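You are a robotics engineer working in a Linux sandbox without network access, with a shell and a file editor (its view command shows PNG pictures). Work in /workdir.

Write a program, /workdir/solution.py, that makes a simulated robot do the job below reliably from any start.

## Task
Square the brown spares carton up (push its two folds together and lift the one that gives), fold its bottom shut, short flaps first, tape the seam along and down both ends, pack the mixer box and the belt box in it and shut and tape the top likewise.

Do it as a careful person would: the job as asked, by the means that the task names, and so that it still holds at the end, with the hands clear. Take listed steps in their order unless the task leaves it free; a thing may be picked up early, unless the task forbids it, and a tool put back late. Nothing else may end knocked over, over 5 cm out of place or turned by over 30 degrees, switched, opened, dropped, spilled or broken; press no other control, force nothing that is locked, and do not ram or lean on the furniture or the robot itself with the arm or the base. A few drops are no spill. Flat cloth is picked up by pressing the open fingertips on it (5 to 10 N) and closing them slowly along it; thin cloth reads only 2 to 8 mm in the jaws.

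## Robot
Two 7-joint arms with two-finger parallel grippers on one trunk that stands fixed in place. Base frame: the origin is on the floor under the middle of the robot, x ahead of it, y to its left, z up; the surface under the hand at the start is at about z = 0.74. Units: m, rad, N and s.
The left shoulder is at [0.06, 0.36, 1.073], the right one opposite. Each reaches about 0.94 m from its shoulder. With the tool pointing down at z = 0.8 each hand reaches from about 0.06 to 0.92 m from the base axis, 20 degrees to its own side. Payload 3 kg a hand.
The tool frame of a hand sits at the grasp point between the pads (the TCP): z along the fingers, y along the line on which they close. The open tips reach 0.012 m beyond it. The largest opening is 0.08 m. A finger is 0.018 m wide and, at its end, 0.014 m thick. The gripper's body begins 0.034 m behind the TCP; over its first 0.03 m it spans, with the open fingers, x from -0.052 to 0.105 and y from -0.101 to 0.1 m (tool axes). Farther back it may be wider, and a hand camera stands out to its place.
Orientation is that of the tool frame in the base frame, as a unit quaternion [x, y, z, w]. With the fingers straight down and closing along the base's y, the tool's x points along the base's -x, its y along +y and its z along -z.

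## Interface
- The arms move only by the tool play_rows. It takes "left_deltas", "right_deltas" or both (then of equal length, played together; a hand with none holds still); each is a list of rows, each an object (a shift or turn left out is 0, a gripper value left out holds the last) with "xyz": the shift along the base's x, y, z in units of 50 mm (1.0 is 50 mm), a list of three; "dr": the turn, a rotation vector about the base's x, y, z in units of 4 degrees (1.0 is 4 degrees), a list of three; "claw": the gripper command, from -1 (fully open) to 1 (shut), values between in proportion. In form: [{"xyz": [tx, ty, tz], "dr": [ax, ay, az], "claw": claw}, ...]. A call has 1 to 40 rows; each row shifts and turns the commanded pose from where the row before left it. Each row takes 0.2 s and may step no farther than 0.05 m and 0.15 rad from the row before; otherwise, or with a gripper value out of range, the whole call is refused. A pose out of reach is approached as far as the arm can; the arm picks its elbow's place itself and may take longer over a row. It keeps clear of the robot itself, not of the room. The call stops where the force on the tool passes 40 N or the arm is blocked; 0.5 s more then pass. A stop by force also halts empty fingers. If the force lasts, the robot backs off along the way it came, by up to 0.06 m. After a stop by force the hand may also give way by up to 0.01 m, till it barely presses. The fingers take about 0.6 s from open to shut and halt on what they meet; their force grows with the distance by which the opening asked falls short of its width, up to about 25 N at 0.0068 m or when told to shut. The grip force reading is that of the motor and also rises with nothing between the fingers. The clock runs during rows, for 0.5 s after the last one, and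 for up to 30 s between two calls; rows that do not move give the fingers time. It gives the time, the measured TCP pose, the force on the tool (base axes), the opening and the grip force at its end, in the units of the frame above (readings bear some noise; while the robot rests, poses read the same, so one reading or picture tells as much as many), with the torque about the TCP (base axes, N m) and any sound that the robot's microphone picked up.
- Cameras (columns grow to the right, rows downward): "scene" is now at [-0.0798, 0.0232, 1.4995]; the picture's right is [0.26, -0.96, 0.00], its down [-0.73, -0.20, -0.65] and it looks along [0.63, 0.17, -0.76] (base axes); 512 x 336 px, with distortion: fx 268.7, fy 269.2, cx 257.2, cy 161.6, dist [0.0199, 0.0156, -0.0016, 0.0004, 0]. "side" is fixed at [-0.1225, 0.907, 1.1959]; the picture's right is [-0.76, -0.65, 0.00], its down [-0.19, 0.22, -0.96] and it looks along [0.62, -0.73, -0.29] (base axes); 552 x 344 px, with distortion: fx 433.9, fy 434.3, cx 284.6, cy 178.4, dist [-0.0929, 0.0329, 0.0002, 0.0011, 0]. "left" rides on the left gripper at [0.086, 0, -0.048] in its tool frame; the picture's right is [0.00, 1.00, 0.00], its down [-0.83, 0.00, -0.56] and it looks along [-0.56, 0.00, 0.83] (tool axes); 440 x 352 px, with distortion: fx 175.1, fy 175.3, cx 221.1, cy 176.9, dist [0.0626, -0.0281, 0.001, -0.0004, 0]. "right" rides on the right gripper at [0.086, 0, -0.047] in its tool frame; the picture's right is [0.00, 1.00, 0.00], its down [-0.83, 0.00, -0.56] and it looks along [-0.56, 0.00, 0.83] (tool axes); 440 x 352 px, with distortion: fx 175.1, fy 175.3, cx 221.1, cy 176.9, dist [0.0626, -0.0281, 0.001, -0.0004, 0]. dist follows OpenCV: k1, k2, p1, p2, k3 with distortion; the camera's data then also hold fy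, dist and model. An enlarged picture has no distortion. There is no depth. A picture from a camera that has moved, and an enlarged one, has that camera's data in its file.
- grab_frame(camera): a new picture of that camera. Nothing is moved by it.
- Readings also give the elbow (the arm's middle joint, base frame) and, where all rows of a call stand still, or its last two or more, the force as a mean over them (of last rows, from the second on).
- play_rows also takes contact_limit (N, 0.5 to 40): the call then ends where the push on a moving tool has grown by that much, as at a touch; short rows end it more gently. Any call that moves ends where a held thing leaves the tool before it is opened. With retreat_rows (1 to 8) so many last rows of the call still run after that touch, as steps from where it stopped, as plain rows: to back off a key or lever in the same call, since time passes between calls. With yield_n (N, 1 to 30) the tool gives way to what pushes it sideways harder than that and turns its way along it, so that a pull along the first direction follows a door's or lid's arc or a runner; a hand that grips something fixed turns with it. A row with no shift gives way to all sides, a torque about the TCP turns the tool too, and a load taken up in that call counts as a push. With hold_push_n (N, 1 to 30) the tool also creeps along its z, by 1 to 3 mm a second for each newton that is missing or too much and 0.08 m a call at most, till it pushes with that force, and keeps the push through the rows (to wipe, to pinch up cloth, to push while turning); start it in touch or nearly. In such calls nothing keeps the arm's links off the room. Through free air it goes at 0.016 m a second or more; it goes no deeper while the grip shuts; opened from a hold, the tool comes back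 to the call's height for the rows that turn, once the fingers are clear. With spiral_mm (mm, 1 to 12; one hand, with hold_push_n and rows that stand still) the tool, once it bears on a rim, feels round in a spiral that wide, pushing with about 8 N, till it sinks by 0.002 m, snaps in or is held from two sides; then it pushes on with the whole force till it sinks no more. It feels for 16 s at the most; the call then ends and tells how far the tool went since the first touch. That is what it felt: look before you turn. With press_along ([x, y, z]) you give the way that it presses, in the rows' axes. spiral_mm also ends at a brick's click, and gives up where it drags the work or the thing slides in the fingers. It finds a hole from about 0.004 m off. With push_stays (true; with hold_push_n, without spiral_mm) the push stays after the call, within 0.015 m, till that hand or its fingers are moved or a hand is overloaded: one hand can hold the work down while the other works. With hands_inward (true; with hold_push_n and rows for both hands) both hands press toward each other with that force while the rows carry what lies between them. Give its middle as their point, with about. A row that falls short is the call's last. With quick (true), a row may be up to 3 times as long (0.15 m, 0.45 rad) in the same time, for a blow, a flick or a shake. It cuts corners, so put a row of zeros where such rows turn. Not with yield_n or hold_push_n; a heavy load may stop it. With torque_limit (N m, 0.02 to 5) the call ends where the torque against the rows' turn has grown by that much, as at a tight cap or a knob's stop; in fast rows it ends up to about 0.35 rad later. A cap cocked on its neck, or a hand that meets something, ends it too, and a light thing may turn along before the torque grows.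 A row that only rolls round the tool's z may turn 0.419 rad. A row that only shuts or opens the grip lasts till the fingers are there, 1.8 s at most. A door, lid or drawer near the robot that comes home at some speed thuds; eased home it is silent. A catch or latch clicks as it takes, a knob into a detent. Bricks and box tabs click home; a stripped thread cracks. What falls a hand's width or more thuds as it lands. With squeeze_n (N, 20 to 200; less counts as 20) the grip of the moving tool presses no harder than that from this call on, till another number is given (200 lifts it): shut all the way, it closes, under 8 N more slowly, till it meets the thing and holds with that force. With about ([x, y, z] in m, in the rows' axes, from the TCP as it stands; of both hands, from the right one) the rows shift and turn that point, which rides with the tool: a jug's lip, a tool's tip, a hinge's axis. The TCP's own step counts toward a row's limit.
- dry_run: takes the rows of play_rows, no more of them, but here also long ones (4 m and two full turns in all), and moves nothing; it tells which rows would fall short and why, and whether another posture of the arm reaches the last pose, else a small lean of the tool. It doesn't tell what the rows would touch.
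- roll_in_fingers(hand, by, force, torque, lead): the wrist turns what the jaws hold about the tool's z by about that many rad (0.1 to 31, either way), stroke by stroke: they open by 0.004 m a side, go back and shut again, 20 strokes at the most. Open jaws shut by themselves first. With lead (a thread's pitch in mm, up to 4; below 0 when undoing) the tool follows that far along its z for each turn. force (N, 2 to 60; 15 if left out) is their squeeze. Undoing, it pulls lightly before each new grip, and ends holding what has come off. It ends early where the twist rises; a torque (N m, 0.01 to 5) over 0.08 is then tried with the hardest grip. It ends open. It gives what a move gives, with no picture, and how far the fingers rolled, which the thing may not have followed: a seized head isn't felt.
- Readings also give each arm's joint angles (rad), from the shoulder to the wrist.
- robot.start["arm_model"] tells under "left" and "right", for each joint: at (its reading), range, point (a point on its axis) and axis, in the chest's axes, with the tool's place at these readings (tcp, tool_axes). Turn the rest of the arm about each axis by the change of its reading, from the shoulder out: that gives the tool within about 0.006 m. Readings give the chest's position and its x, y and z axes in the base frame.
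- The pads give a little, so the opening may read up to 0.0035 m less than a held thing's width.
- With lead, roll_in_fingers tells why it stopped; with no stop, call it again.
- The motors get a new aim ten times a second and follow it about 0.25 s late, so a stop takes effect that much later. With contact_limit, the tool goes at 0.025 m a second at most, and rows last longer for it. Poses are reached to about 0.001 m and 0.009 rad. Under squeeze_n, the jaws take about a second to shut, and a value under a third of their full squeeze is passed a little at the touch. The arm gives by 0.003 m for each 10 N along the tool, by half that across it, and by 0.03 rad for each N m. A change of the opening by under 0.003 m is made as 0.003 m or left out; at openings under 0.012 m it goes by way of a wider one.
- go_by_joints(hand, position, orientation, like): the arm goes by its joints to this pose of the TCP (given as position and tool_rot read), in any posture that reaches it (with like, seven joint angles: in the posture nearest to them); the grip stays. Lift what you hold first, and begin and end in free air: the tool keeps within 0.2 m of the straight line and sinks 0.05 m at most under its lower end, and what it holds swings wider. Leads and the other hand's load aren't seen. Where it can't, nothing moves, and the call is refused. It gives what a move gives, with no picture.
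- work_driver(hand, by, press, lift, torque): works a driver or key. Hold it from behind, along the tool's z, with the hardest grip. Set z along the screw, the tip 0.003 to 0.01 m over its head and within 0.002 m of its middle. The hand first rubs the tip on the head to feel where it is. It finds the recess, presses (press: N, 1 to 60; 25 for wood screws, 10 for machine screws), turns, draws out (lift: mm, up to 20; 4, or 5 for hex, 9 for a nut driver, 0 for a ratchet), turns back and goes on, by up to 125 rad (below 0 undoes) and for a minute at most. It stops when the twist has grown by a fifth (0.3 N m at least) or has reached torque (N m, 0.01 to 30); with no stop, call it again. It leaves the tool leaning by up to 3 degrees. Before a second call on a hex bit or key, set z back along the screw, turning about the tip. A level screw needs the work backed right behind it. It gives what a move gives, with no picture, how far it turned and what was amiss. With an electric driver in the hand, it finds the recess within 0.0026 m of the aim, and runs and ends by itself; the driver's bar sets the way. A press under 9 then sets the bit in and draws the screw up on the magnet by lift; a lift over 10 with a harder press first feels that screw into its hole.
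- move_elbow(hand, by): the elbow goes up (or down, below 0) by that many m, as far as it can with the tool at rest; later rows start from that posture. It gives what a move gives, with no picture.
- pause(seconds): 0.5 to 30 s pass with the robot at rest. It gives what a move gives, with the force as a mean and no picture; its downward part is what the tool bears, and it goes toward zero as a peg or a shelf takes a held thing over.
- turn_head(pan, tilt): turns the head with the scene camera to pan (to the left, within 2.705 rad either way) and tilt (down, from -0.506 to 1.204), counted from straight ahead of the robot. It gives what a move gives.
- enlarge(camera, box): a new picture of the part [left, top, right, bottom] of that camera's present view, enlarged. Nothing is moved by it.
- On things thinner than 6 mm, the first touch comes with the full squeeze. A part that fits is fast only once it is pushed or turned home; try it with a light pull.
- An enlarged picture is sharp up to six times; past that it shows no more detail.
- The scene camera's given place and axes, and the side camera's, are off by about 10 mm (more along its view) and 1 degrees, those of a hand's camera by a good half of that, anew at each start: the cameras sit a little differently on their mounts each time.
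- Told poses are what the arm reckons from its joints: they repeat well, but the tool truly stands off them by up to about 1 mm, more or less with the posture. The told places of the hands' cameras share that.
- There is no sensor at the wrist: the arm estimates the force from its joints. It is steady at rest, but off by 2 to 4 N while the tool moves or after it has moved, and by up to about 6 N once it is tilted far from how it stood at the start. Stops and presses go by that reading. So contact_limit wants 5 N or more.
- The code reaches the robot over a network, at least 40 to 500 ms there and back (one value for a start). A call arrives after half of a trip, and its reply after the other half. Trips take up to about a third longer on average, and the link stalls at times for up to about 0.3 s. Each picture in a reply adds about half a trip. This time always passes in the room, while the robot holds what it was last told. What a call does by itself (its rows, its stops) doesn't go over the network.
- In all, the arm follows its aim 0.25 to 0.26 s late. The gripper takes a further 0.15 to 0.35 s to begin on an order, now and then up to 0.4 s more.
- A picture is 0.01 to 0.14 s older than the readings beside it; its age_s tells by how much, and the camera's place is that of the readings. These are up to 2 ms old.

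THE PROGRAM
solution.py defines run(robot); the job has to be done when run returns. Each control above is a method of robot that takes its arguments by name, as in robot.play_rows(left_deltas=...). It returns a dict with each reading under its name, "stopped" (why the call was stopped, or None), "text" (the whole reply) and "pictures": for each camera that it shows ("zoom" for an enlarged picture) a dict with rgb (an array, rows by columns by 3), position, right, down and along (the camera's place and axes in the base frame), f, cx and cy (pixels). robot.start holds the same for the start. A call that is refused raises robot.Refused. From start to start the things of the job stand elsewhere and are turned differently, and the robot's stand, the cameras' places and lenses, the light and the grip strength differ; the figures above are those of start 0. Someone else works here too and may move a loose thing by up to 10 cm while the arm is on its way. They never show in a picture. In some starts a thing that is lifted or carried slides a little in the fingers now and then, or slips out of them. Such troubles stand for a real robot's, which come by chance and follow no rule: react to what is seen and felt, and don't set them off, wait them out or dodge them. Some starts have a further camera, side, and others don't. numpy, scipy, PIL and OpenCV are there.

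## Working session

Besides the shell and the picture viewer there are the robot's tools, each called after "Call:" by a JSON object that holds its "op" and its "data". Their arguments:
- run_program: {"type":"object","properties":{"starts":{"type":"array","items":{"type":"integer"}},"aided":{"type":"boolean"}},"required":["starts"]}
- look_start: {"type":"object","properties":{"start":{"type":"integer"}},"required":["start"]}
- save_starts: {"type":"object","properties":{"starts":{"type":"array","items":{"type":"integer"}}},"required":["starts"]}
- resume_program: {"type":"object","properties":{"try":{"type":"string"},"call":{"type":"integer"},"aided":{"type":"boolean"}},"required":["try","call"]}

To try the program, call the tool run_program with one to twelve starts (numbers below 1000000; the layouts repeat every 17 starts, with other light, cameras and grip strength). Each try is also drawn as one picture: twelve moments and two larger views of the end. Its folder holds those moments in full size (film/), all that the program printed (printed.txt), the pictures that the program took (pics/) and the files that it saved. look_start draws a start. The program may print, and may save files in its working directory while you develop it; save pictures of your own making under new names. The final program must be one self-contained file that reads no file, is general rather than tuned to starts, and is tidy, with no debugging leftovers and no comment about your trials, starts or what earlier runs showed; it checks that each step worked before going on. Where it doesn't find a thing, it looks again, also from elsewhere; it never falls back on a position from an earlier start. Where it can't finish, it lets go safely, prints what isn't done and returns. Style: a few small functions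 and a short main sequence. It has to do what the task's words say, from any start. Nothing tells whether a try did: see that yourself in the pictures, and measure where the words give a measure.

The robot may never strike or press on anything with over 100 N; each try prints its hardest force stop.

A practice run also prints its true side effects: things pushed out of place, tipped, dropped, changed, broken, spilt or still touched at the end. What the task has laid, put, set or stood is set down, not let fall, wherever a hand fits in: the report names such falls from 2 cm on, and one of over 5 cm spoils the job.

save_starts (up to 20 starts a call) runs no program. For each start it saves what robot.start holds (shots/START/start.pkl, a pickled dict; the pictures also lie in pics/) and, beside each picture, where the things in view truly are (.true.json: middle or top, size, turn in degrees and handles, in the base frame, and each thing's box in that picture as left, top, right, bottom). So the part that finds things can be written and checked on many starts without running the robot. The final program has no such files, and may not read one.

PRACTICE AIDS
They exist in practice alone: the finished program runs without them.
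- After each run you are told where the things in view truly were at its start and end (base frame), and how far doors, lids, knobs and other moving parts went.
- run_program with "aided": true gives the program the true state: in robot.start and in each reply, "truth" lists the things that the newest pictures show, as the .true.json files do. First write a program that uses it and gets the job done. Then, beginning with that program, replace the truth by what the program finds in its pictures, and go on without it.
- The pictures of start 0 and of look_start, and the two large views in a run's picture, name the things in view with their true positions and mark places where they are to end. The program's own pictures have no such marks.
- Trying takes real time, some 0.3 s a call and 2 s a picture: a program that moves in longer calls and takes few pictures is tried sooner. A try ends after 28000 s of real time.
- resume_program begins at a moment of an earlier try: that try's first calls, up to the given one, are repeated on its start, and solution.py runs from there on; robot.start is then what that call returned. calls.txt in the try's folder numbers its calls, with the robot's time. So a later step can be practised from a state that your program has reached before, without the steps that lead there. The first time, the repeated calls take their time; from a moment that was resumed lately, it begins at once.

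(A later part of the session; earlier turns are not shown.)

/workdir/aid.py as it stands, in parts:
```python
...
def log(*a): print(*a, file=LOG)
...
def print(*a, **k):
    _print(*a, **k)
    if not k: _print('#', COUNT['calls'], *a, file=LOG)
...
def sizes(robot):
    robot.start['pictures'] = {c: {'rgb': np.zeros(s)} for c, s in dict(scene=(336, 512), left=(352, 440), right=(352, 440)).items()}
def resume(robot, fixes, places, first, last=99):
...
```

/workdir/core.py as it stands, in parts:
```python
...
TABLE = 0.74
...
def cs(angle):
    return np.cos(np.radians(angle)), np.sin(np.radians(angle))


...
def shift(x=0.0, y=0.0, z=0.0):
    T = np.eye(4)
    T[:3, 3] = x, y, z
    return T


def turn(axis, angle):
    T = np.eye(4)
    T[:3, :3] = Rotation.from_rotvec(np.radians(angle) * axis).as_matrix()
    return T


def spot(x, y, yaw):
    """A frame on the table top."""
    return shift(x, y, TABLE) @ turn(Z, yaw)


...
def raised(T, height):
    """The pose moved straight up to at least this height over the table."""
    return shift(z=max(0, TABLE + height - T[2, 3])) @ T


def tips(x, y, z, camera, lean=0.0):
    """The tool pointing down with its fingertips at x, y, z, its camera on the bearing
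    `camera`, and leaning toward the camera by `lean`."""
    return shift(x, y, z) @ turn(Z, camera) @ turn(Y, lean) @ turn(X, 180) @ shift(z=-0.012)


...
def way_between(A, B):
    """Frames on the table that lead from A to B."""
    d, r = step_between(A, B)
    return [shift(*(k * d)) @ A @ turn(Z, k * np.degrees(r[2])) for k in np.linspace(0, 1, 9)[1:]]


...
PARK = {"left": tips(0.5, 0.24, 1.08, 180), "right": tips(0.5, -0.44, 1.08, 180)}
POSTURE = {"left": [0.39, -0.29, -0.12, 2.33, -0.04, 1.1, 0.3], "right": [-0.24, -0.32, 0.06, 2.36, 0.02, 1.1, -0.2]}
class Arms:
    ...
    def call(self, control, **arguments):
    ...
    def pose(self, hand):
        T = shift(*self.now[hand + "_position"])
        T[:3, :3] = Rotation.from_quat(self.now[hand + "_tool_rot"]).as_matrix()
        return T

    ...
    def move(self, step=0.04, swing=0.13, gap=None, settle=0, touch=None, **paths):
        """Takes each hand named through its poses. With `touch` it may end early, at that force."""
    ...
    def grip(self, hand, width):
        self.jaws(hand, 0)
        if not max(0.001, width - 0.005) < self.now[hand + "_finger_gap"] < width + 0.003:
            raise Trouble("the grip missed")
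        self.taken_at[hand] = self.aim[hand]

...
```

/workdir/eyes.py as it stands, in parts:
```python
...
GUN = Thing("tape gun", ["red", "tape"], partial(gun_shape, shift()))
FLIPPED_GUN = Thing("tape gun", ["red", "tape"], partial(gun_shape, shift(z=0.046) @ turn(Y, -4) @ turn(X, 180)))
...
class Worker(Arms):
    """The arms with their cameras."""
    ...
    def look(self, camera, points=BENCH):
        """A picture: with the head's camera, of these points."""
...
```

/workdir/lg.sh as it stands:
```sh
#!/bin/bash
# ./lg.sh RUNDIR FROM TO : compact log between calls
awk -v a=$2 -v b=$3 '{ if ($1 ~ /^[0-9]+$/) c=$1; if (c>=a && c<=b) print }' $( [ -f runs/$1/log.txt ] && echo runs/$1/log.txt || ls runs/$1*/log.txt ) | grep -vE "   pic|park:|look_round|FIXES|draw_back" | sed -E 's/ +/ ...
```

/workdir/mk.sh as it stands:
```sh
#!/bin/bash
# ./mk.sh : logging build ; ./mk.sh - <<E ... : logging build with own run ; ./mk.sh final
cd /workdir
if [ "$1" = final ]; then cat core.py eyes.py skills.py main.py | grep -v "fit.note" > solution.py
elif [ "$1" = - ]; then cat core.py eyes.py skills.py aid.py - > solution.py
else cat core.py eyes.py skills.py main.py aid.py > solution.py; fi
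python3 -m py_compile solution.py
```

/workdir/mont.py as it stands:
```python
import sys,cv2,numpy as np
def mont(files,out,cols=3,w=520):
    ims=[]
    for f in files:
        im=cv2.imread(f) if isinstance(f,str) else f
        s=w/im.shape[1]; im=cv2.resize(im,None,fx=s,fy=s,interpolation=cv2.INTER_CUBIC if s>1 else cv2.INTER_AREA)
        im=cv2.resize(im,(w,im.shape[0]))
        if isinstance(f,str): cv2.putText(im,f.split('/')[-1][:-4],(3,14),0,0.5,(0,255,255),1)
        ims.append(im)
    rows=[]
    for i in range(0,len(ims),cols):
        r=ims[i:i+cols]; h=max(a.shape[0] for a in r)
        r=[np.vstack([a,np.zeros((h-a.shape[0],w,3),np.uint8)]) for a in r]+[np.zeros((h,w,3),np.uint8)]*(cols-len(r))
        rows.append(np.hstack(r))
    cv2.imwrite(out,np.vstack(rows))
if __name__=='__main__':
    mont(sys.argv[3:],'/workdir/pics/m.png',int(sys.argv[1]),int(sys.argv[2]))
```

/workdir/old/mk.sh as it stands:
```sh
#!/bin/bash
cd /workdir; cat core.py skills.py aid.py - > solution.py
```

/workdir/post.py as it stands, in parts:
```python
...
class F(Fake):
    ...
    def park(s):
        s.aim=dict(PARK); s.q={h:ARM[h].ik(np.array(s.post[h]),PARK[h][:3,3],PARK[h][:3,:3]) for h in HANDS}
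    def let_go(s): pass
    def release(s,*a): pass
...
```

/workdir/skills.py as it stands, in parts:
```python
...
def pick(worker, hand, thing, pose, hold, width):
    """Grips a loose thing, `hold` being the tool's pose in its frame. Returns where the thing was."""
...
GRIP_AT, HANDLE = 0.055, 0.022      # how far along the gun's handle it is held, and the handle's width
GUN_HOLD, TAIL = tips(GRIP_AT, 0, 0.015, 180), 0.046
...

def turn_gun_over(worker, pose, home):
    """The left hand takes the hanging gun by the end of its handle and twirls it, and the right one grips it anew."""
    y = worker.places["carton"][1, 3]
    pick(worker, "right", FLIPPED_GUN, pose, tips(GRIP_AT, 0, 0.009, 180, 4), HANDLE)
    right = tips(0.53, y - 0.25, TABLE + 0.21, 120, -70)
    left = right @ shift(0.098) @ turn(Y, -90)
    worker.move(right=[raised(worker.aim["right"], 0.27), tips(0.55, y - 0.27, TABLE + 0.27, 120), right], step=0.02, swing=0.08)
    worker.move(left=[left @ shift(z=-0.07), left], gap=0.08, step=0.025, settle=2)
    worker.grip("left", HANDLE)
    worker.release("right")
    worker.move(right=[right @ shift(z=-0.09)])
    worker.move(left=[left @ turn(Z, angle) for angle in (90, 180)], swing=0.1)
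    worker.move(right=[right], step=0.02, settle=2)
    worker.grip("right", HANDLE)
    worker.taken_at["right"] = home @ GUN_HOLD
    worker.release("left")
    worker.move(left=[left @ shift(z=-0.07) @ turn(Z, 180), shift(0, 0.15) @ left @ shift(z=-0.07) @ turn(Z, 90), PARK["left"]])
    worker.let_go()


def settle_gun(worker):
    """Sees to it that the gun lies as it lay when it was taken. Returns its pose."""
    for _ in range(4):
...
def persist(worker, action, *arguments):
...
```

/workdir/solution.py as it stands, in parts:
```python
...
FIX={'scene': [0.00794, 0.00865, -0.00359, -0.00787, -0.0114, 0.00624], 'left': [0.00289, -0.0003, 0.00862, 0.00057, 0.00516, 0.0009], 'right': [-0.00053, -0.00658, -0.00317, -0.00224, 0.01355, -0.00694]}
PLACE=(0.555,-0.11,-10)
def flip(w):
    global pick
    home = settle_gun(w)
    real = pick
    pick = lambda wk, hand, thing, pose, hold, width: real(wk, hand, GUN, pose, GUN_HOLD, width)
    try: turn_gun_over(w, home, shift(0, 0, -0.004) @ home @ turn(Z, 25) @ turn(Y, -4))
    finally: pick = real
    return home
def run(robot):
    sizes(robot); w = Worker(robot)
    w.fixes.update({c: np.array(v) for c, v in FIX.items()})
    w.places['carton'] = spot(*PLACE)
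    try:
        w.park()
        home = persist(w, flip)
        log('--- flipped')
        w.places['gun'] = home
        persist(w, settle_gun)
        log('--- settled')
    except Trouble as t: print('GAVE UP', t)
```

Call:
{"op": "resume_program", "data": {"try": "073_start69", "call": 118, "aided": true}}

```text
start 69: the program ran to its end; ended at 424 s after 67 calls; force stops 0; side effects: sc gun on the floor; picture: runs/078_start69/film.png
truly, at the start (base frame, m): brown spares carton middle [0.585, -0.035, 0.742], turned -90.0 degrees; mixer box middle [0.559, 0.243, 0.759], turned 63.0 degrees; brown spares carton inside top [0.54, -0.035, 0.818], turned -90.0 degrees; belt box middle [0.736, 0.246, 0.757], turned 80.0 degrees; brown spares carton back wall middle [0.585, -0.185, 0.751], turned to 178.0 degrees (shut 90.0, open 0.0); brown spares carton right wall middle [0.585, -0.22, 0.744], turned to 2.0 degrees (shut 90.0, open 0.0); brown spares carton back top flap middle [0.674, -0.185, 0.751], turned to 0.0 degrees (shut 90.0, open 0.0); brown spares carton right top flap middle [0.67, -0.22, 0.744], turned to -0.0 degrees (shut 90.0, open 0.0); brown spares carton back bottom flap middle [0.496, -0.185, 0.751], turned to 0.0 degrees (shut 90.0, open 0.0); brown spares carton right bottom flap middle [0.5, -0.22, 0.744], turned to -0.0 degrees (shut 90.0, open 0.0); red tape gun middle [0.619, -0.436, 0.769], turned 10.0 degrees; brown spares carton front top flap middle [0.674, -0.035, 0.742], turned to 0.0 degrees (shut 90.0, open 0.0); brown spares carton front bottom flap middle [0.496, -0.035, 0.742], turned to 0.0 degrees (shut 90.0, open 0.0); brown spares carton left wall middle [0.585, 0.0, 0.748], turned to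 2.0 degrees (shut 90.0, open 0.0); brown spares carton left top flap middle [0.67, 0.0, 0.748], turned to 0.0 degrees (shut 90.0, open 0.0); brown spares carton left bottom flap middle [0.5, 0.0, 0.748], turned to 0.0 degrees (shut 90.0, open 0.0)
truly, at the end (base frame, m): brown spares carton middle [0.582, -0.181, 0.866], turned 23.0 degrees; mixer box middle [0.559, 0.243, 0.759], turned 63.0 degrees; brown spares carton inside top [0.553, -0.11, 0.911], turned 23.0 degrees; belt box middle [0.736, 0.246, 0.757], turned 80.0 degrees; brown spares carton front bottom flap middle [0.571, -0.153, 0.94], turned to 53.1 degrees (shut 90.0, open 0.0); brown spares carton back bottom flap middle [0.541, -0.065, 0.94], turned to 53.0 degrees (shut 90.0, open 0.0); brown spares carton left bottom flap middle [0.488, -0.139, 0.912], turned to 91.1 degrees (shut 90.0, open 0.0); brown spares carton back wall middle [0.529, -0.037, 0.866], turned to 92.6 degrees (shut 90.0, open 0.0); brown spares carton left wall middle [0.453, -0.152, 0.866], turned to 87.4 degrees (shut 90.0, open 0.0); brown spares carton right bottom flap middle [0.623, -0.079, 0.913], turned to 89.8 degrees (shut 90.0, open 0.0); brown spares carton right wall middle [0.659, -0.066, 0.866], turned to 87.4 degrees (shut 90.0, open 0.0); brown spares carton front top flap middle [0.582, -0.181, 0.778], turned to 1.0 degrees (shut 90.0, open 0.0); brown spares carton back top flap middle [0.529, -0.037, 0.778], turned to -0.2 degrees (shut 90.0, open 0.0); brown spares carton left top flap middle [0.453, -0.152, 0.782], turned to -0.0 degrees (shut 90.0, open 0.0)
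truly, parts that move: brown spares carton back wall turns from 90 (shut) to 0 (open) degrees: 178 at the start, 45.5 to 178 on the way, 92.6 at the end; brown spares carton right wall turns from 90 (shut) to 0 (open) degrees: 2 at the start, 2 to 134.5 on the way, 87.4 at the end; brown spares carton back top flap turns from 90 (shut) to 0 (open) degrees: 0 at the start, -0.4 to 0.4 on the way, -0.2 at the end; brown spares carton right top flap turns from 90 (shut) to 0 (open) degrees: -0 at the start, -0 to -0 on the way, -0 at the end; brown spares carton back bottom flap turns from 90 (shut) to 0 (open) degrees: 0 at the start, -2.3 to 90 on the way, 53 at the end; brown spares carton right bottom flap turns from 90 (shut) to 0 (open) degrees: -0 at the start, -0 to 151.2 on the way, 89.8 at the end; brown spares carton front top flap turns from 90 (shut) to 0 (open) degrees: 0 at the start, 0 to 1.1 on the way, 1 at the end; brown spares carton front bottom flap turns from 90 (shut) to 0 (open) degrees: 0 at the start, 0 to 90.3 on the way, 53.1 at the end
Trouble: the grip missed
Cut short: a pose was out of reach
Cut short: a pose was out of reach
Trouble: the grip missed
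Cut short: a pose was out of reach
Cut short: a pose was out of reach
Trouble: the tape gun is not to be seen
GAVE UP the tape gun is not to be seen
```

```bash
cd /workdir && ls runs | tail -1; ./lg.sh $(ls runs | tail -1) 0 200 220 | sed 's/Bb=.*t90//' | grep -v " NO "
```

```text
078_start69
4 look:453 turn_head t280 |  
 fit tape gun s OK [.53 -.471] 10.1 [] (202, .98, .0, 10447, .44) err(-.1 -.8 .1)
8 pick:546 t283 R[.584 -.461 .84 ] F[-1 0 1] g80.0 |  
 fit tape gun r OK [.529 -.469] 9.8 [] (194, .9, .001, 9042, .48) err(-.4 1.0 -.2)
10 pick:548 t288 R[.583 -.46 .767] F[0 -2 2] g80.0 |  
11 grip:156 t289 R[.583 -.46 .767] F[0 -2 2] g21.9 | GUN h[54 -1 -2] sag.1 tw-.1  
12 turn_gun_over:905 t298 R[.54 -.373 .977] F[1 -2 -3] g21.9 | GUN h[55 0 -2] sag.3 tw-.1  
13 turn_gun_over:905 t299 R[.535 -.37 .956] F[2 -2 -3] g21.9 | GUN h[55 0 -2] sag.0 tw-.0  
14 turn_gun_over:906 t306 L[.519 -.339 1.047] F[2 -2 1] g80.0 | GUN h[56 0 -1] sag.3 tw-.7  
15 grip:156 t307 L[.518 -.339 1.047] F[0 -3 1] g21.9 | GUN h[56 0 -1] sag.0 tw-.0  
16 release:162 t309 R[.536 -.37 .956] F[2 -3 -1] g75.0 |  
17 turn_gun_over:909 t310 R[.578 -.444 .987] F[2 -3 0] g75.0 |  
18 turn_gun_over:910 t318 L[.519 -.34 1.047] F[2 -1 0] g21.9 |  
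19 turn_gun_over:911 t320 R[.536 -.372 .957] F[5 -8 2] g75.0 |  
20 grip:156 t322 R[.536 -.371 .957] F[5 -5 0] g.0 |  
# 20 Trouble: the grip missed
21 release:162 t324 R[.536 -.371 .956] F[3 -5 1] g74.8 |  
22 withdraw:189 t326 R[.574 -.436 1.059] F[2 -2 0] g74.8 |  
23 put_back:173 t328 L[.519 -.339 1.047] F[2 -2 -3] g21.9 |  left hand out of reach, approached as far as the arm can: row 8 (row 8: joint 7 at its end (1 is at
# 23 Cut short: a pose was out of reach
24 release:162 t331 L[.519 -.339 1.046] F[2 -2 -1] g75.1 |  
# 25 Cut short: a pose was out of reach
 fit tape gun s OK [.404 -.53 ] 13.7 [] (133, 1.0, .0, 7289, .26) err(-1.9 -.4 -.3)
30 pick:546 t345 R[.458 -.517 .841] F[-1 1 1] g79.8 |  
 fit tape gun r OK [.404 -.529] 12.8 [] (77, .91, .0, 6843, .19) err(-2.2 .7 -1.2)
32 pick:548 t349 R[.458 -.516 .767] F[1 0 2] g79.8 |  
33 grip:156 t350 R[.458 -.516 .767] F[0 1 2] g21.9 | GUN h[54 0 -1] sag-.1 tw.0  
34 turn_gun_over:905 t359 R[.54 -.375 .977] F[3 -2 -3] g21.9 | GUN h[54 0 -1] sag.1 tw-.1  
35 turn_gun_over:905 t361 R[.536 -.371 .956] F[3 -2 -4] g21.9 | GUN h[54 0 -2] sag.1 tw-.1  
36 turn_gun_over:906 t367 L[.518 -.339 1.047] F[1 -2 1] g80.0 | GUN h[55 0 -2] sag.2 tw-.1  
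37 grip:156 t368 L[.518 -.34 1.047] F[1 -2 1] g21.9 | GUN h[55 0 -2] sag.5 tw-.5  
38 release:162 t370 R[.536 -.371 .957] F[1 -3 -2] g75.2 |  
39 turn_gun_over:909 t371 R[.578 -.444 .987] F[2 -2 -1] g75.2 |  
40 turn_gun_over:910 t378 L[.52 -.339 1.046] F[2 -1 2] g21.9 |  
41 turn_gun_over:911 t380 R[.536 -.372 .957] F[4 -7 1] g75.2 |  
42 grip:156 t382 R[.537 -.372 .957] F[4 -7 1] g.0 |  
# 42 Trouble: the grip missed
43 release:162 t384 R[.537 -.373 .958] F[4 -5 0] g74.4 |  
44 withdraw:189 t386 R[.573 -.437 1.059] F[2 -2 -1] g74.4 |  
45 put_back:173 t390 L[.518 -.341 1.047] F[1 -2 2] g21.9 |  left hand out of reach, approached as far as the arm can: row 8 (row 8: joint 7 at its end (1 is at 
# 45 Cut short: a pose was out of reach
46 release:162 t392 L[.519 -.34 1.047] F[1 -2 0] g75.4 thud, thud, thud |  
# 47 Cut short: a pose was out of reach
57 survey:470 t411 L[.53 .49 1.092] F[0 -1 0] g75.4 R[.53 -.69 1.091] F[0 0 1] g74.4 | [.582, -.181, .866] y23 t90 
# 64 Trouble: the tape gun is not to be seen
65 release:162 t420 L[.53 .49 1.092] F[0 -1 0] g75.4 | [.582, -.181, .866] y23 t90 
66 release:162 t421 R[.53 -.689 1.092] F[0 -1 1] g74.4 | [.582, -.181, .866] y23 t90 
# 67 GAVE UP the tape gun is not to be seen
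```

View /workdir/runs/078_start69/film.png

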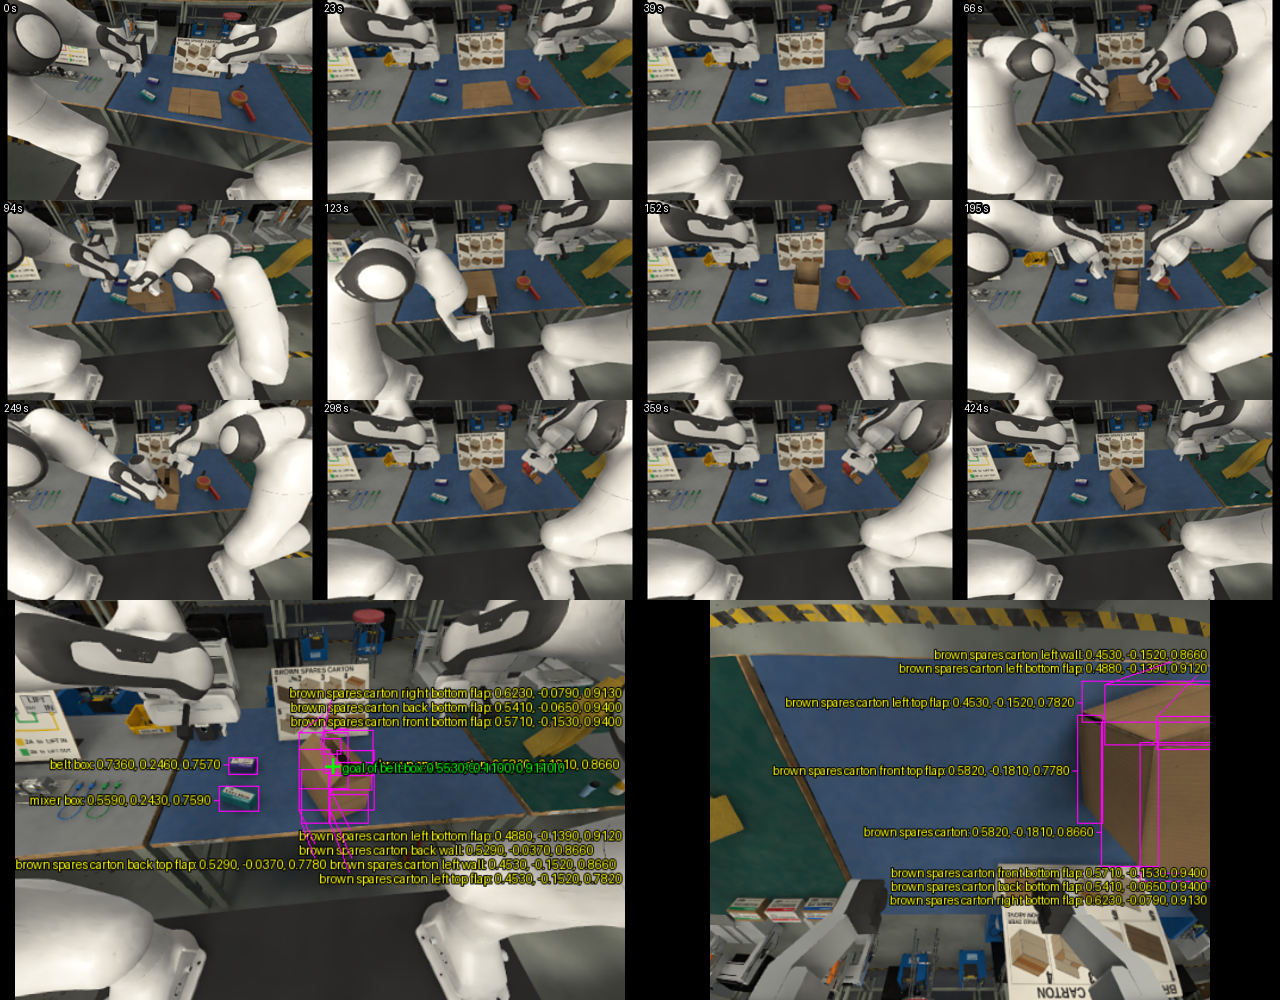

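```bash
cd /workdir && ls runs/078_start69/pics | sed -n 1,200p | grep -v json | tr '\n' ' '; sed -n 120,142p runs/078_start69/calls.txt | cut -c1-100
```

```text
154_scene.png 155_zoom.png 156_zoom.png 158_zoom.png 180_zoom.png 181_zoom.png 183_zoom.png 205_zoom.png 206_zoom.png 207_zoom.png 208_zoom.png 209_zoom.png 210_zoom.png 211_zoom.png 213_zoom.png 214_zoom.png 215_zoom.png 216_zoom.png 217_zoom.png 218_zoom.png 219_zoom.png 120 277.1 s go_by_joints
121 278.3 s go_by_joints
122 279.5 s turn_head
123 279.6 s grab_frame
124 280.0 s enlarge
125 280.6 s enlarge
126 283.4 s play_rows
127 283.6 s enlarge
128 287.5 s play_rows
129 289.0 s play_rows
130 297.7 s play_rows
131 299.4 s play_rows
132 305.6 s play_rows
133 307.3 s play_rows
134 308.8 s play_rows
135 310.1 s play_rows
136 317.9 s play_rows
137 320.0 s play_rows
138 321.8 s play_rows
139 323.5 s play_rows
140 325.8 s play_rows
141 328.3 s play_rows
142 331.2 s play_rows
```

```bash
cd /workdir && ./mk.sh - <<'E'
def rel(w, hand):
    g = [t for t in w.now.get('truth') or [] if t['name'] == 'red tape gun']
    if not g: return 'no gun'
    c, h = (np.linalg.solve(w.pose(hand), [*p, 1])[:3] * 1e3 for p in (g[0]['centre'], g[0]['handles'][0]))
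    return 'c%s h%s tilt %s' % (c.round(), h.round(), g[0].get('tilt'))
def run(robot):
    sizes(robot); w = Worker(robot)
    right = tips(0.53, -0.36, TABLE + 0.21, 120, -70)
    left = right @ shift(0.098) @ turn(Y, -90)
    w.aim['left'] = left
    w.look('right'); log(rel(w, 'left'))
    for a in (45, 90, 135, 180):
        w.move(left=[left @ turn(Z, a)], swing=0.1)
        w.look('right'); log(a, rel(w, 'left'))
    w.look('left')
E
```

```text
(no output)
```

Call:
{"op": "resume_program", "data": {"try": "078_start69", "call": 135, "aided": true}}

```text
start 69: the program ran to its end; ended at 322 s after 10 calls; force stops 0; side effects: sc gun is still touched; picture: runs/079_start69/film.png
truly, at the start (base frame, m): brown spares carton middle [0.585, -0.035, 0.742], turned -90.0 degrees; mixer box middle [0.559, 0.243, 0.759], turned 63.0 degrees; brown spares carton inside top [0.54, -0.035, 0.818], turned -90.0 degrees; belt box middle [0.736, 0.246, 0.757], turned 80.0 degrees; brown spares carton back wall middle [0.585, -0.185, 0.751], turned to 178.0 degrees (shut 90.0, open 0.0); brown spares carton right wall middle [0.585, -0.22, 0.744], turned to 2.0 degrees (shut 90.0, open 0.0); brown spares carton back top flap middle [0.674, -0.185, 0.751], turned to 0.0 degrees (shut 90.0, open 0.0); brown spares carton right top flap middle [0.67, -0.22, 0.744], turned to -0.0 degrees (shut 90.0, open 0.0); brown spares carton back bottom flap middle [0.496, -0.185, 0.751], turned to 0.0 degrees (shut 90.0, open 0.0); brown spares carton right bottom flap middle [0.5, -0.22, 0.744], turned to -0.0 degrees (shut 90.0, open 0.0); red tape gun middle [0.619, -0.436, 0.769], turned 10.0 degrees; brown spares carton front top flap middle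 [0.674, -0.035, 0.742], turned to 0.0 degrees (shut 90.0, open 0.0); brown spares carton front bottom flap middle [0.496, -0.035, 0.742], turned to 0.0 degrees (shut 90.0, open 0.0); brown spares carton left wall middle [0.585, 0.0, 0.748], turned to 2.0 degrees (shut 90.0, open 0.0); brown spares carton left top flap middle [0.67, 0.0, 0.748], turned to 0.0 degrees (shut 90.0, open 0.0); brown spares carton left bottom flap middle [0.5, 0.0, 0.748], turned to 0.0 degrees (shut 90.0, open 0.0)
truly, at the end (base frame, m): brown spares carton middle [0.582, -0.181, 0.866], turned 23.0 degrees; mixer box middle [0.559, 0.243, 0.759], turned 63.0 degrees; brown spares carton inside top [0.553, -0.11, 0.911], turned 23.0 degrees; belt box middle [0.736, 0.246, 0.757], turned 80.0 degrees; red tape gun middle [0.526, -0.385, 0.919], turned -60.0 degrees; brown spares carton front bottom flap middle [0.571, -0.153, 0.94], turned to 53.1 degrees (shut 90.0, open 0.0); brown spares carton left bottom flap middle [0.488, -0.139, 0.912], turned to 91.1 degrees (shut 90.0, open 0.0); brown spares carton left wall middle [0.453, -0.152, 0.866], turned to 87.4 degrees (shut 90.0, open 0.0); brown spares carton back bottom flap middle [0.541, -0.065, 0.94], turned to 53.0 degrees (shut 90.0, open 0.0); brown spares carton right bottom flap middle [0.623, -0.079, 0.913], turned to 89.8 degrees (shut 90.0, open 0.0); brown spares carton front top flap middle [0.582, -0.181, 0.778], turned to 1.0 degrees (shut 90.0, open 0.0); brown spares carton left top flap middle [0.453, -0.152, 0.782], turned to -0.0 degrees (shut 90.0, open 0.0); brown spares carton back wall middle [0.529, -0.037, 0.866], turned to 92.6 degrees (shut 90.0, open 0.0); brown spares carton right wall middle [0.659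, -0.066, 0.866], turned to 87.4 degrees (shut 90.0, open 0.0); brown spares carton back top flap middle [0.529, -0.037, 0.778], turned to -0.2 degrees (shut 90.0, open 0.0); brown spares carton right top flap middle [0.659, -0.066, 0.782], turned to -0.0 degrees (shut 90.0, open 0.0)
truly, parts that move: brown spares carton back wall turns from 90 (shut) to 0 (open) degrees: 178 at the start, 92.6 to 178 on the way, 92.6 at the end; brown spares carton right wall turns from 90 (shut) to 0 (open) degrees: 2 at the start, 2 to 87.4 on the way, 87.4 at the end; brown spares carton back top flap turns from 90 (shut) to 0 (open) degrees: 0 at the start, -0.2 to 0 on the way, -0.2 at the end; brown spares carton right top flap turns from 90 (shut) to 0 (open) degrees: -0 at the start, -0 to -0 on the way, -0 at the end; brown spares carton back bottom flap turns from 90 (shut) to 0 (open) degrees: 0 at the start, 0 to 53 on the way, 53 at the end; brown spares carton right bottom flap turns from 90 (shut) to 0 (open) degrees: -0 at the start, -0 to 89.8 on the way, 89.8 at the end; brown spares carton front top flap turns from 90 (shut) to 0 (open) degrees: 0 at the start, 0 to 1 on the way, 1 at the end; brown spares carton front bottom flap turns from 90 (shut) to 0 (open) degrees: 0 at the start, 0 to 53.1 on the way, 53.1 at the end
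```

```bash
cd /workdir && R=$(ls runs | tail -1); echo $R; cut -c1-120 runs/$R/log.txt; python3 mont.py 3 420 $(ls runs/$R/pics/*zoom.png | tail -6)
```

```text
079_start69
1    pic right
c[ -4.  17. 135.] h[-5.  0. 42.] tilt 71
2 run:1104  t313 L[ 0.519 -0.34   1.045] F[ 3 -2  1] g21.9  |  Bb=53 fbf=53 lbf=91 lw=87 rbf=89 [0.582, -0.181, 0.866] y
3    pic right
45 c[ -2.  17. 134.] h[-3. -0. 41.] tilt 77
4 run:1104  t316 L[ 0.518 -0.339  1.047] F[ 3 -2  1] g21.9  |  Bb=53 fbf=53 lbf=91 lw=87 rbf=89 [0.582, -0.181, 0.866] y
5    pic right
90 c[ -2.  17. 136.] h[-3.  0. 41.] tilt 90
6 run:1104  t319 L[ 0.519 -0.34   1.048] F[ 2 -4  0] g21.9  |  Bb=53 fbf=53 lbf=91 lw=87 rbf=89 [0.582, -0.181, 0.866] y
7    pic right
135 c[ -2.  17. 136.] h[-3. -0. 42.] tilt 104
8 run:1104  t321 L[ 0.52  -0.34   1.048] F[ 1 -2  1] g21.9  |  Bb=53 fbf=53 lbf=91 lw=87 rbf=89 [0.582, -0.181, 0.866] y
9    pic right
180 c[ -2.  18. 136.] h[-3. -0. 42.] tilt 110
10    pic left
```

View /workdir/pics/m.png

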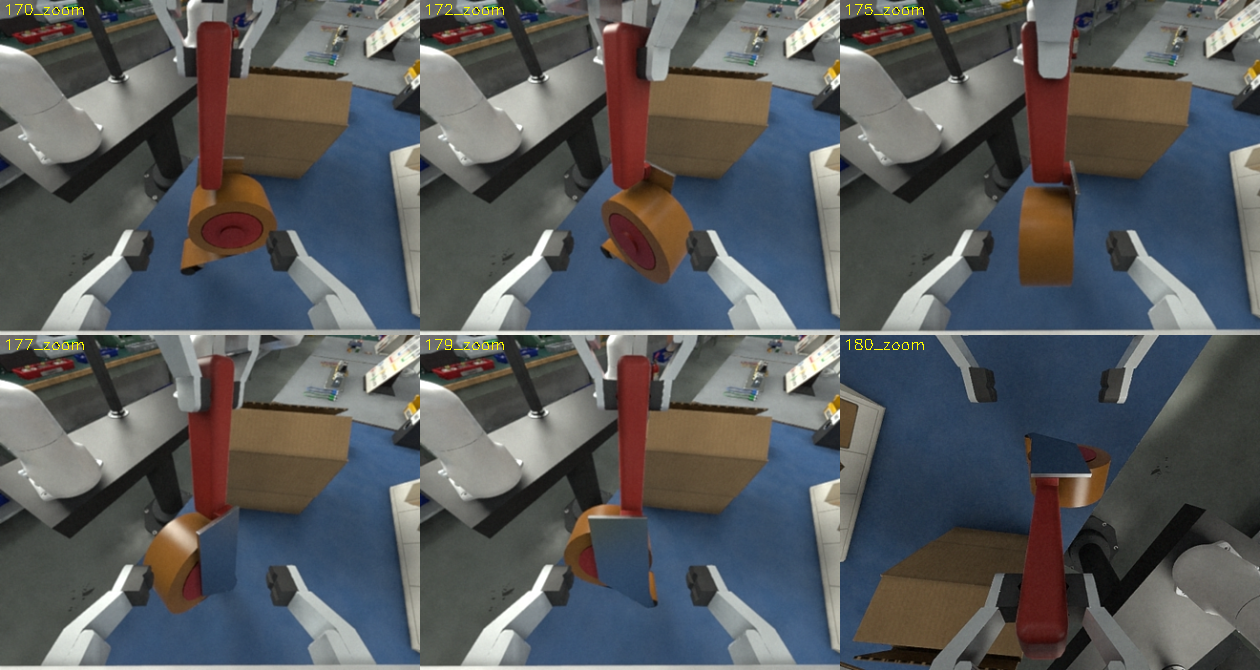

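```bash
cd /workdir && python3 - <<'E'
import re
s=open('skills.py').read()
new='''def turn_gun_over(worker, pose, home):
    """The right hand hoists the gun by its handle, the left one twirls it by the handle's end, and the right one grips it anew."""
    behind_plate = shift(GRIP_AT - 0.03)
    pose = pick(worker, "right", FLIPPED_GUN, pose, behind_plate @ tips(0, 0, 0.008, 180, 4), HANDLE)
    way = way_between(pose @ behind_plate, spot(0.53, worker.places["carton"][1, 3] - 0.25, -60))
    way = [T @ tips(0, 0, 0.015 + 0.235 * cs(lean)[1], 180, -lean) for T, lean in zip(way, np.linspace(5, 70, len(way)))]
    left = way[-1] @ shift(0.072) @ turn(Y, -90)
    worker.move(right=way, step=0.02, swing=0.08)
    worker.move(left=[left @ shift(z=-0.07), left], gap=0.08, step=0.025, settle=2)
    worker.grip("left", HANDLE)
    worker.release("right")
    worker.move(right=[way[-1] @ shift(z=-0.09)])
    worker.move(left=[left @ turn(Z, angle) for angle in (90, 180)], swing=0.1)
    worker.move(right=[way[-1] @ shift(-0.03, 0, z) for z in (-0.07, 0)], step=0.02, settle=2)
    worker.grip("right", HANDLE)
    worker.taken_at["right"] = home @ GUN_HOLD
    worker.release("left")
    worker.move(left=[shift(0, y) @ left @ shift(z=-0.07) @ turn(Z, angle) for y, angle in ((0, 180), (0.15, 90))] + [PARK["left"]])
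    worker.let_go()


'''
s=re.sub(r'def turn_gun_over.*?\n\n\n',lambda m:new,s,count=1,flags=re.S)
open('skills.py','w').write(s)
open('fliptest.txt','w').write('''
def flip(w):
    home = settle_gun(w)
    pick(w, "right", GUN, home, GUN_HOLD, HANDLE)
    right = tips(0.53, -0.36, TABLE + 0.21, 120, -70)
    left = right @ shift(0.098) @ turn(Y, -90)
    w.move(right=[raised(w.aim["right"], 0.27), tips(0.55, -0.38, TABLE + 0.27, 120), right], step=0.02, swing=0.08)
    w.move(left=[left @ shift(z=-0.07), left], gap=0.08, step=0.025, settle=2)
    w.grip("left", HANDLE); w.release("right")
    w.move(right=[right @ shift(z=-0.09)])
    w.move(left=[left @ turn(Z, angle) for angle in (90, 180)], swing=0.1)
    w.move(right=[right @ shift(0.025, 0, z) for z in (-0.07, 0)], step=0.02, settle=2)
    w.grip("right", HANDLE)
    w.taken_at["right"] = home @ turn(Z, 20) @ tips(GRIP_AT - 0.025, 0, 0.008, 180, 4)
    w.release("left")
    w.move(left=[shift(0, y) @ left @ shift(z=-0.07) @ turn(Z, angle) for y, angle in ((0, 180), (0.15, 90))] + [PARK["left"]])
    w.let_go()
    return home
def run(robot):
    sizes(robot); w = Worker(robot)
    w.fixes.update({c: np.array(v) for c, v in FIX.items()})
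    w.places['carton'] = spot(*PLACE)
    try:
        w.park()
        home = flip(w)
        log('--- flipped')
        w.call('play_rows', right_deltas=[{'claw': -1}], squeeze_n=25)
        w.places['gun'] = home
        persist(w, settle_gun)
        log('--- settled')
    except Trouble as t: print('GAVE UP', t)
''')
E
cat > t.py <<'E'
from post import *
F.release=noop
def one(a):
    gx,gy,yaw=a; out=''
    for y in (-.11,-.0585):
        w=F(POSTURE); w.places['carton']=spot(.5,y,-10)
        RR.turn_gun_over(w,spot(gx,y+gy,yaw),spot(.5,y-.38,15)); out+=' | %s e%.2f %.2f'%(str(w)[:-8],*w.el.values())
    return str(a)+out
with Pool() as p:
    for l in p.map(one,[(gx,gy,yaw) for gx,gy in ((.43,-.4),(.6,-.3)) for yaw in (-150,-90,-30,30,75,110,150)]): print(l)
E
timeout 500 python3 t.py
(echo "FIX=$(grep FIXES runs/073_start69/log.txt | tail -1 | sed 's/.*FIXES //')"; echo "PLACE=(0.555,-0.11,-10)"; cat fliptest.txt) | ./mk.sh -
```

```text
(0.43, -0.4, -150) |  0.32 j4 m6  -0.67 j7 m2  d0.27 m6 e0.34 0.31 |  0.64 j7 m8  -0.51 j7 m2  d0.24 m6 e0.34 0.28
(0.43, -0.4, -90) |  0.32 j4 m6   0.33 j4 m1  d0.21 m4 e0.34 0.34 |  0.64 j7 m8   0.18 j7 m2  d0.21 m4 e0.34 0.32
(0.43, -0.4, -30) |  0.32 j4 m6   0.34 j4 m1  d0.20 m4 e0.34 0.36 |  0.64 j7 m8   0.29 j4 m1  d0.21 m4 e0.34 0.35
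(0.43, -0.4, 30) |  0.32 j4 m6   0.33 j4 m1  d0.14 m7 e0.34 0.37 |  0.64 j7 m8   0.28 j4 m1  d0.17 m7 e0.34 0.36
(0.43, -0.4, 75) |  0.32 j4 m6   0.31 j4 m1  d0.12 m7 e0.34 0.38 |  0.64 j7 m8   0.26 j4 m1  d0.14 m7 e0.34 0.38
(0.43, -0.4, 110) |  0.32 j4 m6   0.29 j4 m1  d0.10 m7 e0.34 0.34 |  0.64 j7 m8   0.24 j4 m1  d0.12 m7 e0.34 0.32
(0.43, -0.4, 150) |  0.32 j4 m6  -0.82 j7 m3  d0.21 m4 e0.34 0.41 |  0.64 j7 m8  -0.58 j7 m3  d0.22 m4 e0.34 0.41
(0.6, -0.3, -150) |  0.32 j4 m6  -0.61 j7 m1  d0.12 m6 e0.34 0.43 |  0.64 j7 m8  -0.55 j7 m1  d0.13 m6 e0.34 0.42
(0.6, -0.3, -90) |  0.32 j4 m6   0.36 j7 m2  d0.21 m4 e0.34 0.44 |  0.64 j7 m8   0.23 j7 m2  d0.21 m4 e0.34 0.43
(0.6, -0.3, -30) |  0.32 j4 m6   0.82 j4 m1  d0.21 m4 e0.34 0.44 |  0.64 j7 m8   0.82 j4 m1  d0.21 m4 e0.34 0.43
(0.6, -0.3, 30) |  0.32 j4 m6   0.82 j4 m1  d0.18 m7 e0.34 0.44 |  0.64 j7 m8   0.81 j4 m1  d0.20 m7 e0.34 0.43
(0.6, -0.3, 75) |  0.32 j4 m6   0.80 j4 m1  d0.16 m7 e0.34 0.43 |  0.64 j7 m8   0.79 j4 m1  d0.18 m7 e0.34 0.42
(0.6, -0.3, 110) |  0.32 j4 m6   0.75 j4 m3  d0.14 m7 e0.34 0.43 |  0.64 j7 m8   0.75 j4 m3  d0.17 m7 e0.34 0.42
(0.6, -0.3, 150) |  0.32 j4 m6  -0.74 j7 m3  d0.20 m6 e0.34 0.43 |  0.64 j7 m8  -0.50 j7 m3  d0.20 m6 e0.34 0.42
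```

Call:
{"op": "resume_program", "data": {"try": "073_start69", "call": 118, "aided": true}}

```text
start 69: the program ran to its end; ended at 426 s after 60 calls; force stops 0; side effects: none; picture: runs/080_start69/film.png
truly, at the start (base frame, m): brown spares carton middle [0.585, -0.035, 0.742], turned -90.0 degrees; mixer box middle [0.559, 0.243, 0.759], turned 63.0 degrees; brown spares carton inside top [0.54, -0.035, 0.818], turned -90.0 degrees; belt box middle [0.736, 0.246, 0.757], turned 80.0 degrees; brown spares carton back wall middle [0.585, -0.185, 0.751], turned to 178.0 degrees (shut 90.0, open 0.0); brown spares carton right wall middle [0.585, -0.22, 0.744], turned to 2.0 degrees (shut 90.0, open 0.0); brown spares carton back top flap middle [0.674, -0.185, 0.751], turned to 0.0 degrees (shut 90.0, open 0.0); brown spares carton right top flap middle [0.67, -0.22, 0.744], turned to -0.0 degrees (shut 90.0, open 0.0); brown spares carton back bottom flap middle [0.496, -0.185, 0.751], turned to 0.0 degrees (shut 90.0, open 0.0); brown spares carton right bottom flap middle [0.5, -0.22, 0.744], turned to -0.0 degrees (shut 90.0, open 0.0); red tape gun middle [0.619, -0.436, 0.769], turned 10.0 degrees; brown spares carton front top flap middle [0.674, -0.035, 0.742], turned to 0.0 degrees (shut 90.0, open 0.0); brown spares carton front bottom flap middle [0.496, -0.035, 0.742], turned to 0.0 degrees (shut 90.0, open 0.0); brown spares carton left wall middle [0.585, 0.0, 0.748], turned to 2.0 degrees (shut 90.0, open 0.0); brown spares carton left top flap middle [0.67, 0.0, 0.748], turned to 0.0 degrees (shut 90.0, open 0.0); brown spares carton left bottom flap middle [0.5, 0.0, 0.748], turned to 0.0 degrees (shut 90.0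, open 0.0)
truly, at the end (base frame, m): brown spares carton middle [0.582, -0.181, 0.866], turned 23.0 degrees; mixer box middle [0.559, 0.243, 0.759], turned 63.0 degrees; brown spares carton inside top [0.553, -0.11, 0.911], turned 23.0 degrees; belt box middle [0.736, 0.246, 0.757], turned 80.0 degrees; brown spares carton front bottom flap middle [0.571, -0.153, 0.94], turned to 53.1 degrees (shut 90.0, open 0.0); brown spares carton back bottom flap middle [0.541, -0.065, 0.94], turned to 53.0 degrees (shut 90.0, open 0.0); brown spares carton left bottom flap middle [0.488, -0.139, 0.912], turned to 91.1 degrees (shut 90.0, open 0.0); red tape gun middle [0.621, -0.438, 0.769], turned 11.0 degrees; brown spares carton back wall middle [0.529, -0.037, 0.866], turned to 92.6 degrees (shut 90.0, open 0.0); brown spares carton left wall middle [0.453, -0.152, 0.866], turned to 87.4 degrees (shut 90.0, open 0.0); brown spares carton right bottom flap middle [0.623, -0.079, 0.913], turned to 89.8 degrees (shut 90.0, open 0.0); brown spares carton right wall middle [0.659, -0.066, 0.866], turned to 87.4 degrees (shut 90.0, open 0.0); brown spares carton front top flap middle [0.582, -0.181, 0.778], turned to 1.0 degrees (shut 90.0, open 0.0); brown spares carton back top flap middle [0.529, -0.037, 0.778], turned to -0.2 degrees (shut 90.0, open 0.0); brown spares carton left top flap middle [0.453, -0.152, 0.782], turned to -0.0 degrees (shut 90.0, open 0.0)
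truly, parts that move: brown spares carton back wall turns from 90 (shut) to 0 (open) degrees: 178 at the start, 92.6 to 178 on the way, 92.6 at the end; brown spares carton right wall turns from 90 (shut) to 0 (open) degrees: 2 at the start, 2 to 87.4 on the way, 87.4 at the end; brown spares carton back top flap turns from 90 (shut) to 0 (open) degrees: 0 at the start, -0.2 to 0 on the way, -0.2 at the end; brown spares carton right top flap turns from 90 (shut) to 0 (open) degrees: -0 at the start, -0 to -0 on the way, -0 at the end; brown spares carton back bottom flap turns from 90 (shut) to 0 (open) degrees: 0 at the start, 0 to 53 on the way, 53 at the end; brown spares carton right bottom flap turns from 90 (shut) to 0 (open) degrees: -0 at the start, -0 to 89.8 on the way, 89.8 at the end; brown spares carton front top flap turns from 90 (shut) to 0 (open) degrees: 0 at the start, 0 to 1 on the way, 1 at the end; brown spares carton front bottom flap turns from 90 (shut) to 0 (open) degrees: 0 at the start, 0 to 53.1 on the way, 53.1 at the end
```

```bash
cd /workdir && ls runs | tail -1; ./lg.sh $(ls runs | tail -1) 19 200 220 | sed 's/Bb=.*t90//' | grep -v " NO "
```

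```text
080_start69
19 flip:1106 t321 R[.532 -.363 .979] F[2 -3 0] g75.0 |  
20 grip:156 t323 R[.532 -.363 .979] F[4 -2 0] g21.9 | GUN h[32 0 6] sag-.4 tw-21.1  
21 release:162 t326 L[.519 -.339 1.047] F[1 -2 2] g74.8 | GUN h[32 1 5] sag-.1 tw-21.1  
22 flip:1110 t333 L[.5 .24 1.092] F[0 -2 2] g74.8 | GUN h[32 0 5] sag-.1 tw-21.1  
23 release:162 t334 L[.5 .24 1.092] F[0 -2 2] g74.8 | GUN h[32 0 5] sag-.1 tw-21.1  
24 put_back:173 t339 R[.556 -.456 .801] F[-1 0 -4] g21.9 | GUN h[31 0 5] sag-.1 tw-21.5  
25 set_down:167 t342 R[.556 -.456 .768] F[0 0 -1] g21.9 | GUN h[31 -1 5] sag.6 tw-20.7  STOP in row 2 (right hand): the force on the tool changed by as much as 
26 release:162 t343 R[.556 -.455 .769] F[0 0 1] g75.2 |  
27 release:162 t344 R[.556 -.455 .769] F[0 0 1] g75.2 |  
28 withdraw:189 t347 R[.55 -.459 1.06 ] F[-1 0 -1] g75.2 |  
--- flipped
31 run:1121 t352 R[.5 -.44 1.092] F[-1 0 0] g80.0 |  
 fit tape gun s OK [.528 -.475] 29.5 [] (191, 1.0, .0, 569, .42) err(-2.7 -2.5 -.5)
36 pick:546 t358 R[.549 -.463 .84 ] F[0 0 1] g80.0 |  
 fit tape gun r OK [.527 -.472] 29.5 [] (143, .98, .0, -733, .45) err(-2.2 .5 -.5)
38 pick:548 t362 R[.549 -.459 .76 ] F[0 0 2] g80.0 |  
39 grip:156 t365 R[.549 -.459 .76 ] F[1 0 2] g21.9 | GUN h[23 0 -2] sag.4 tw-21.3  
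40 turn_gun_over:906 t372 R[.537 -.37 .981] F[2 -2 -5] g22.0 | GUN h[23 0 -4] sag4.7 tw-21.0  
41 turn_gun_over:907 t379 L[.523 -.349 1.047] F[4 -2 2] g79.8 | GUN h[23 0 -3] sag4.5 tw-21.1  
42 grip:156 t380 L[.524 -.349 1.047] F[4 -2 2] g21.9 | GUN h[23 0 -3] sag4.5 tw-21.1  
43 release:162 t382 R[.537 -.37 .98 ] F[2 -3 0] g75.5 |  
44 turn_gun_over:910 t383 R[.579 -.443 1.012] F[3 -2 0] g75.5 |  
45 turn_gun_over:911 t391 L[.523 -.349 1.047] F[2 -1 1] g21.9 |  
46 turn_gun_over:912 t393 R[.542 -.379 .952] F[2 -1 -2] g75.5 |  
47 grip:156 t396 R[.542 -.379 .952] F[1 -4 -2] g21.9 | GUN h[53 0 5] sag-4.4 tw-.4  
48 release:162 t399 L[.524 -.349 1.047] F[2 -3 0] g74.8 | GUN h[54 0 5] sag-4.6 tw-.3  
49 turn_gun_over:916 t407 L[.501 .239 1.092] F[0 -3 2] g74.8 | GUN h[53 0 5] sag-4.1 tw.0  
50 release:162 t408 L[.501 .239 1.092] F[0 -2 1] g74.8 | GUN h[53 0 5] sag-4.1 tw.1  
51 put_back:173 t412 R[.584 -.462 .809] F[0 -1 -3] g22.0 | GUN h[52 0 4] sag-4.0 tw.1  
52 set_down:167 t415 R[.585 -.462 .769] F[0 0 -2] g22.0 | GUN h[52 0 3] sag-2.9 tw-.1  STOP in row 2 (right hand): the force on the tool changed by as much as w
53 release:162 t416 R[.585 -.462 .769] F[-1 0 0] g75.2 |  
54 release:162 t417 R[.585 -.462 .769] F[-1 0 0] g75.2 |  
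55 withdraw:189 t421 R[.585 -.462 1.059] F[0 0 1] g75.2 |  
 fit tape gun s OK [.532 -.473] 10.8 [] (223, 1.0, .0, 11023, .49) err(-.1 -1.2 -.2)
--- settled
```

```bash
cd /workdir && (echo "FIX=$(grep FIXES runs/073_start68/log.txt | tail -1 | sed 's/.*FIXES //')"; cat <<'E'
def run(robot):
    sizes(robot); w = Worker(robot)
    try:
        w.let_go()
        robot.start.update(w.now)
        resume(robot, FIX, {'carton': [.555, -.0585, -10.0]}, 1, 1)
    except Trouble as t: print('GAVE UP', t)
E
) | ./mk.sh -
```

```text
(no output)
```

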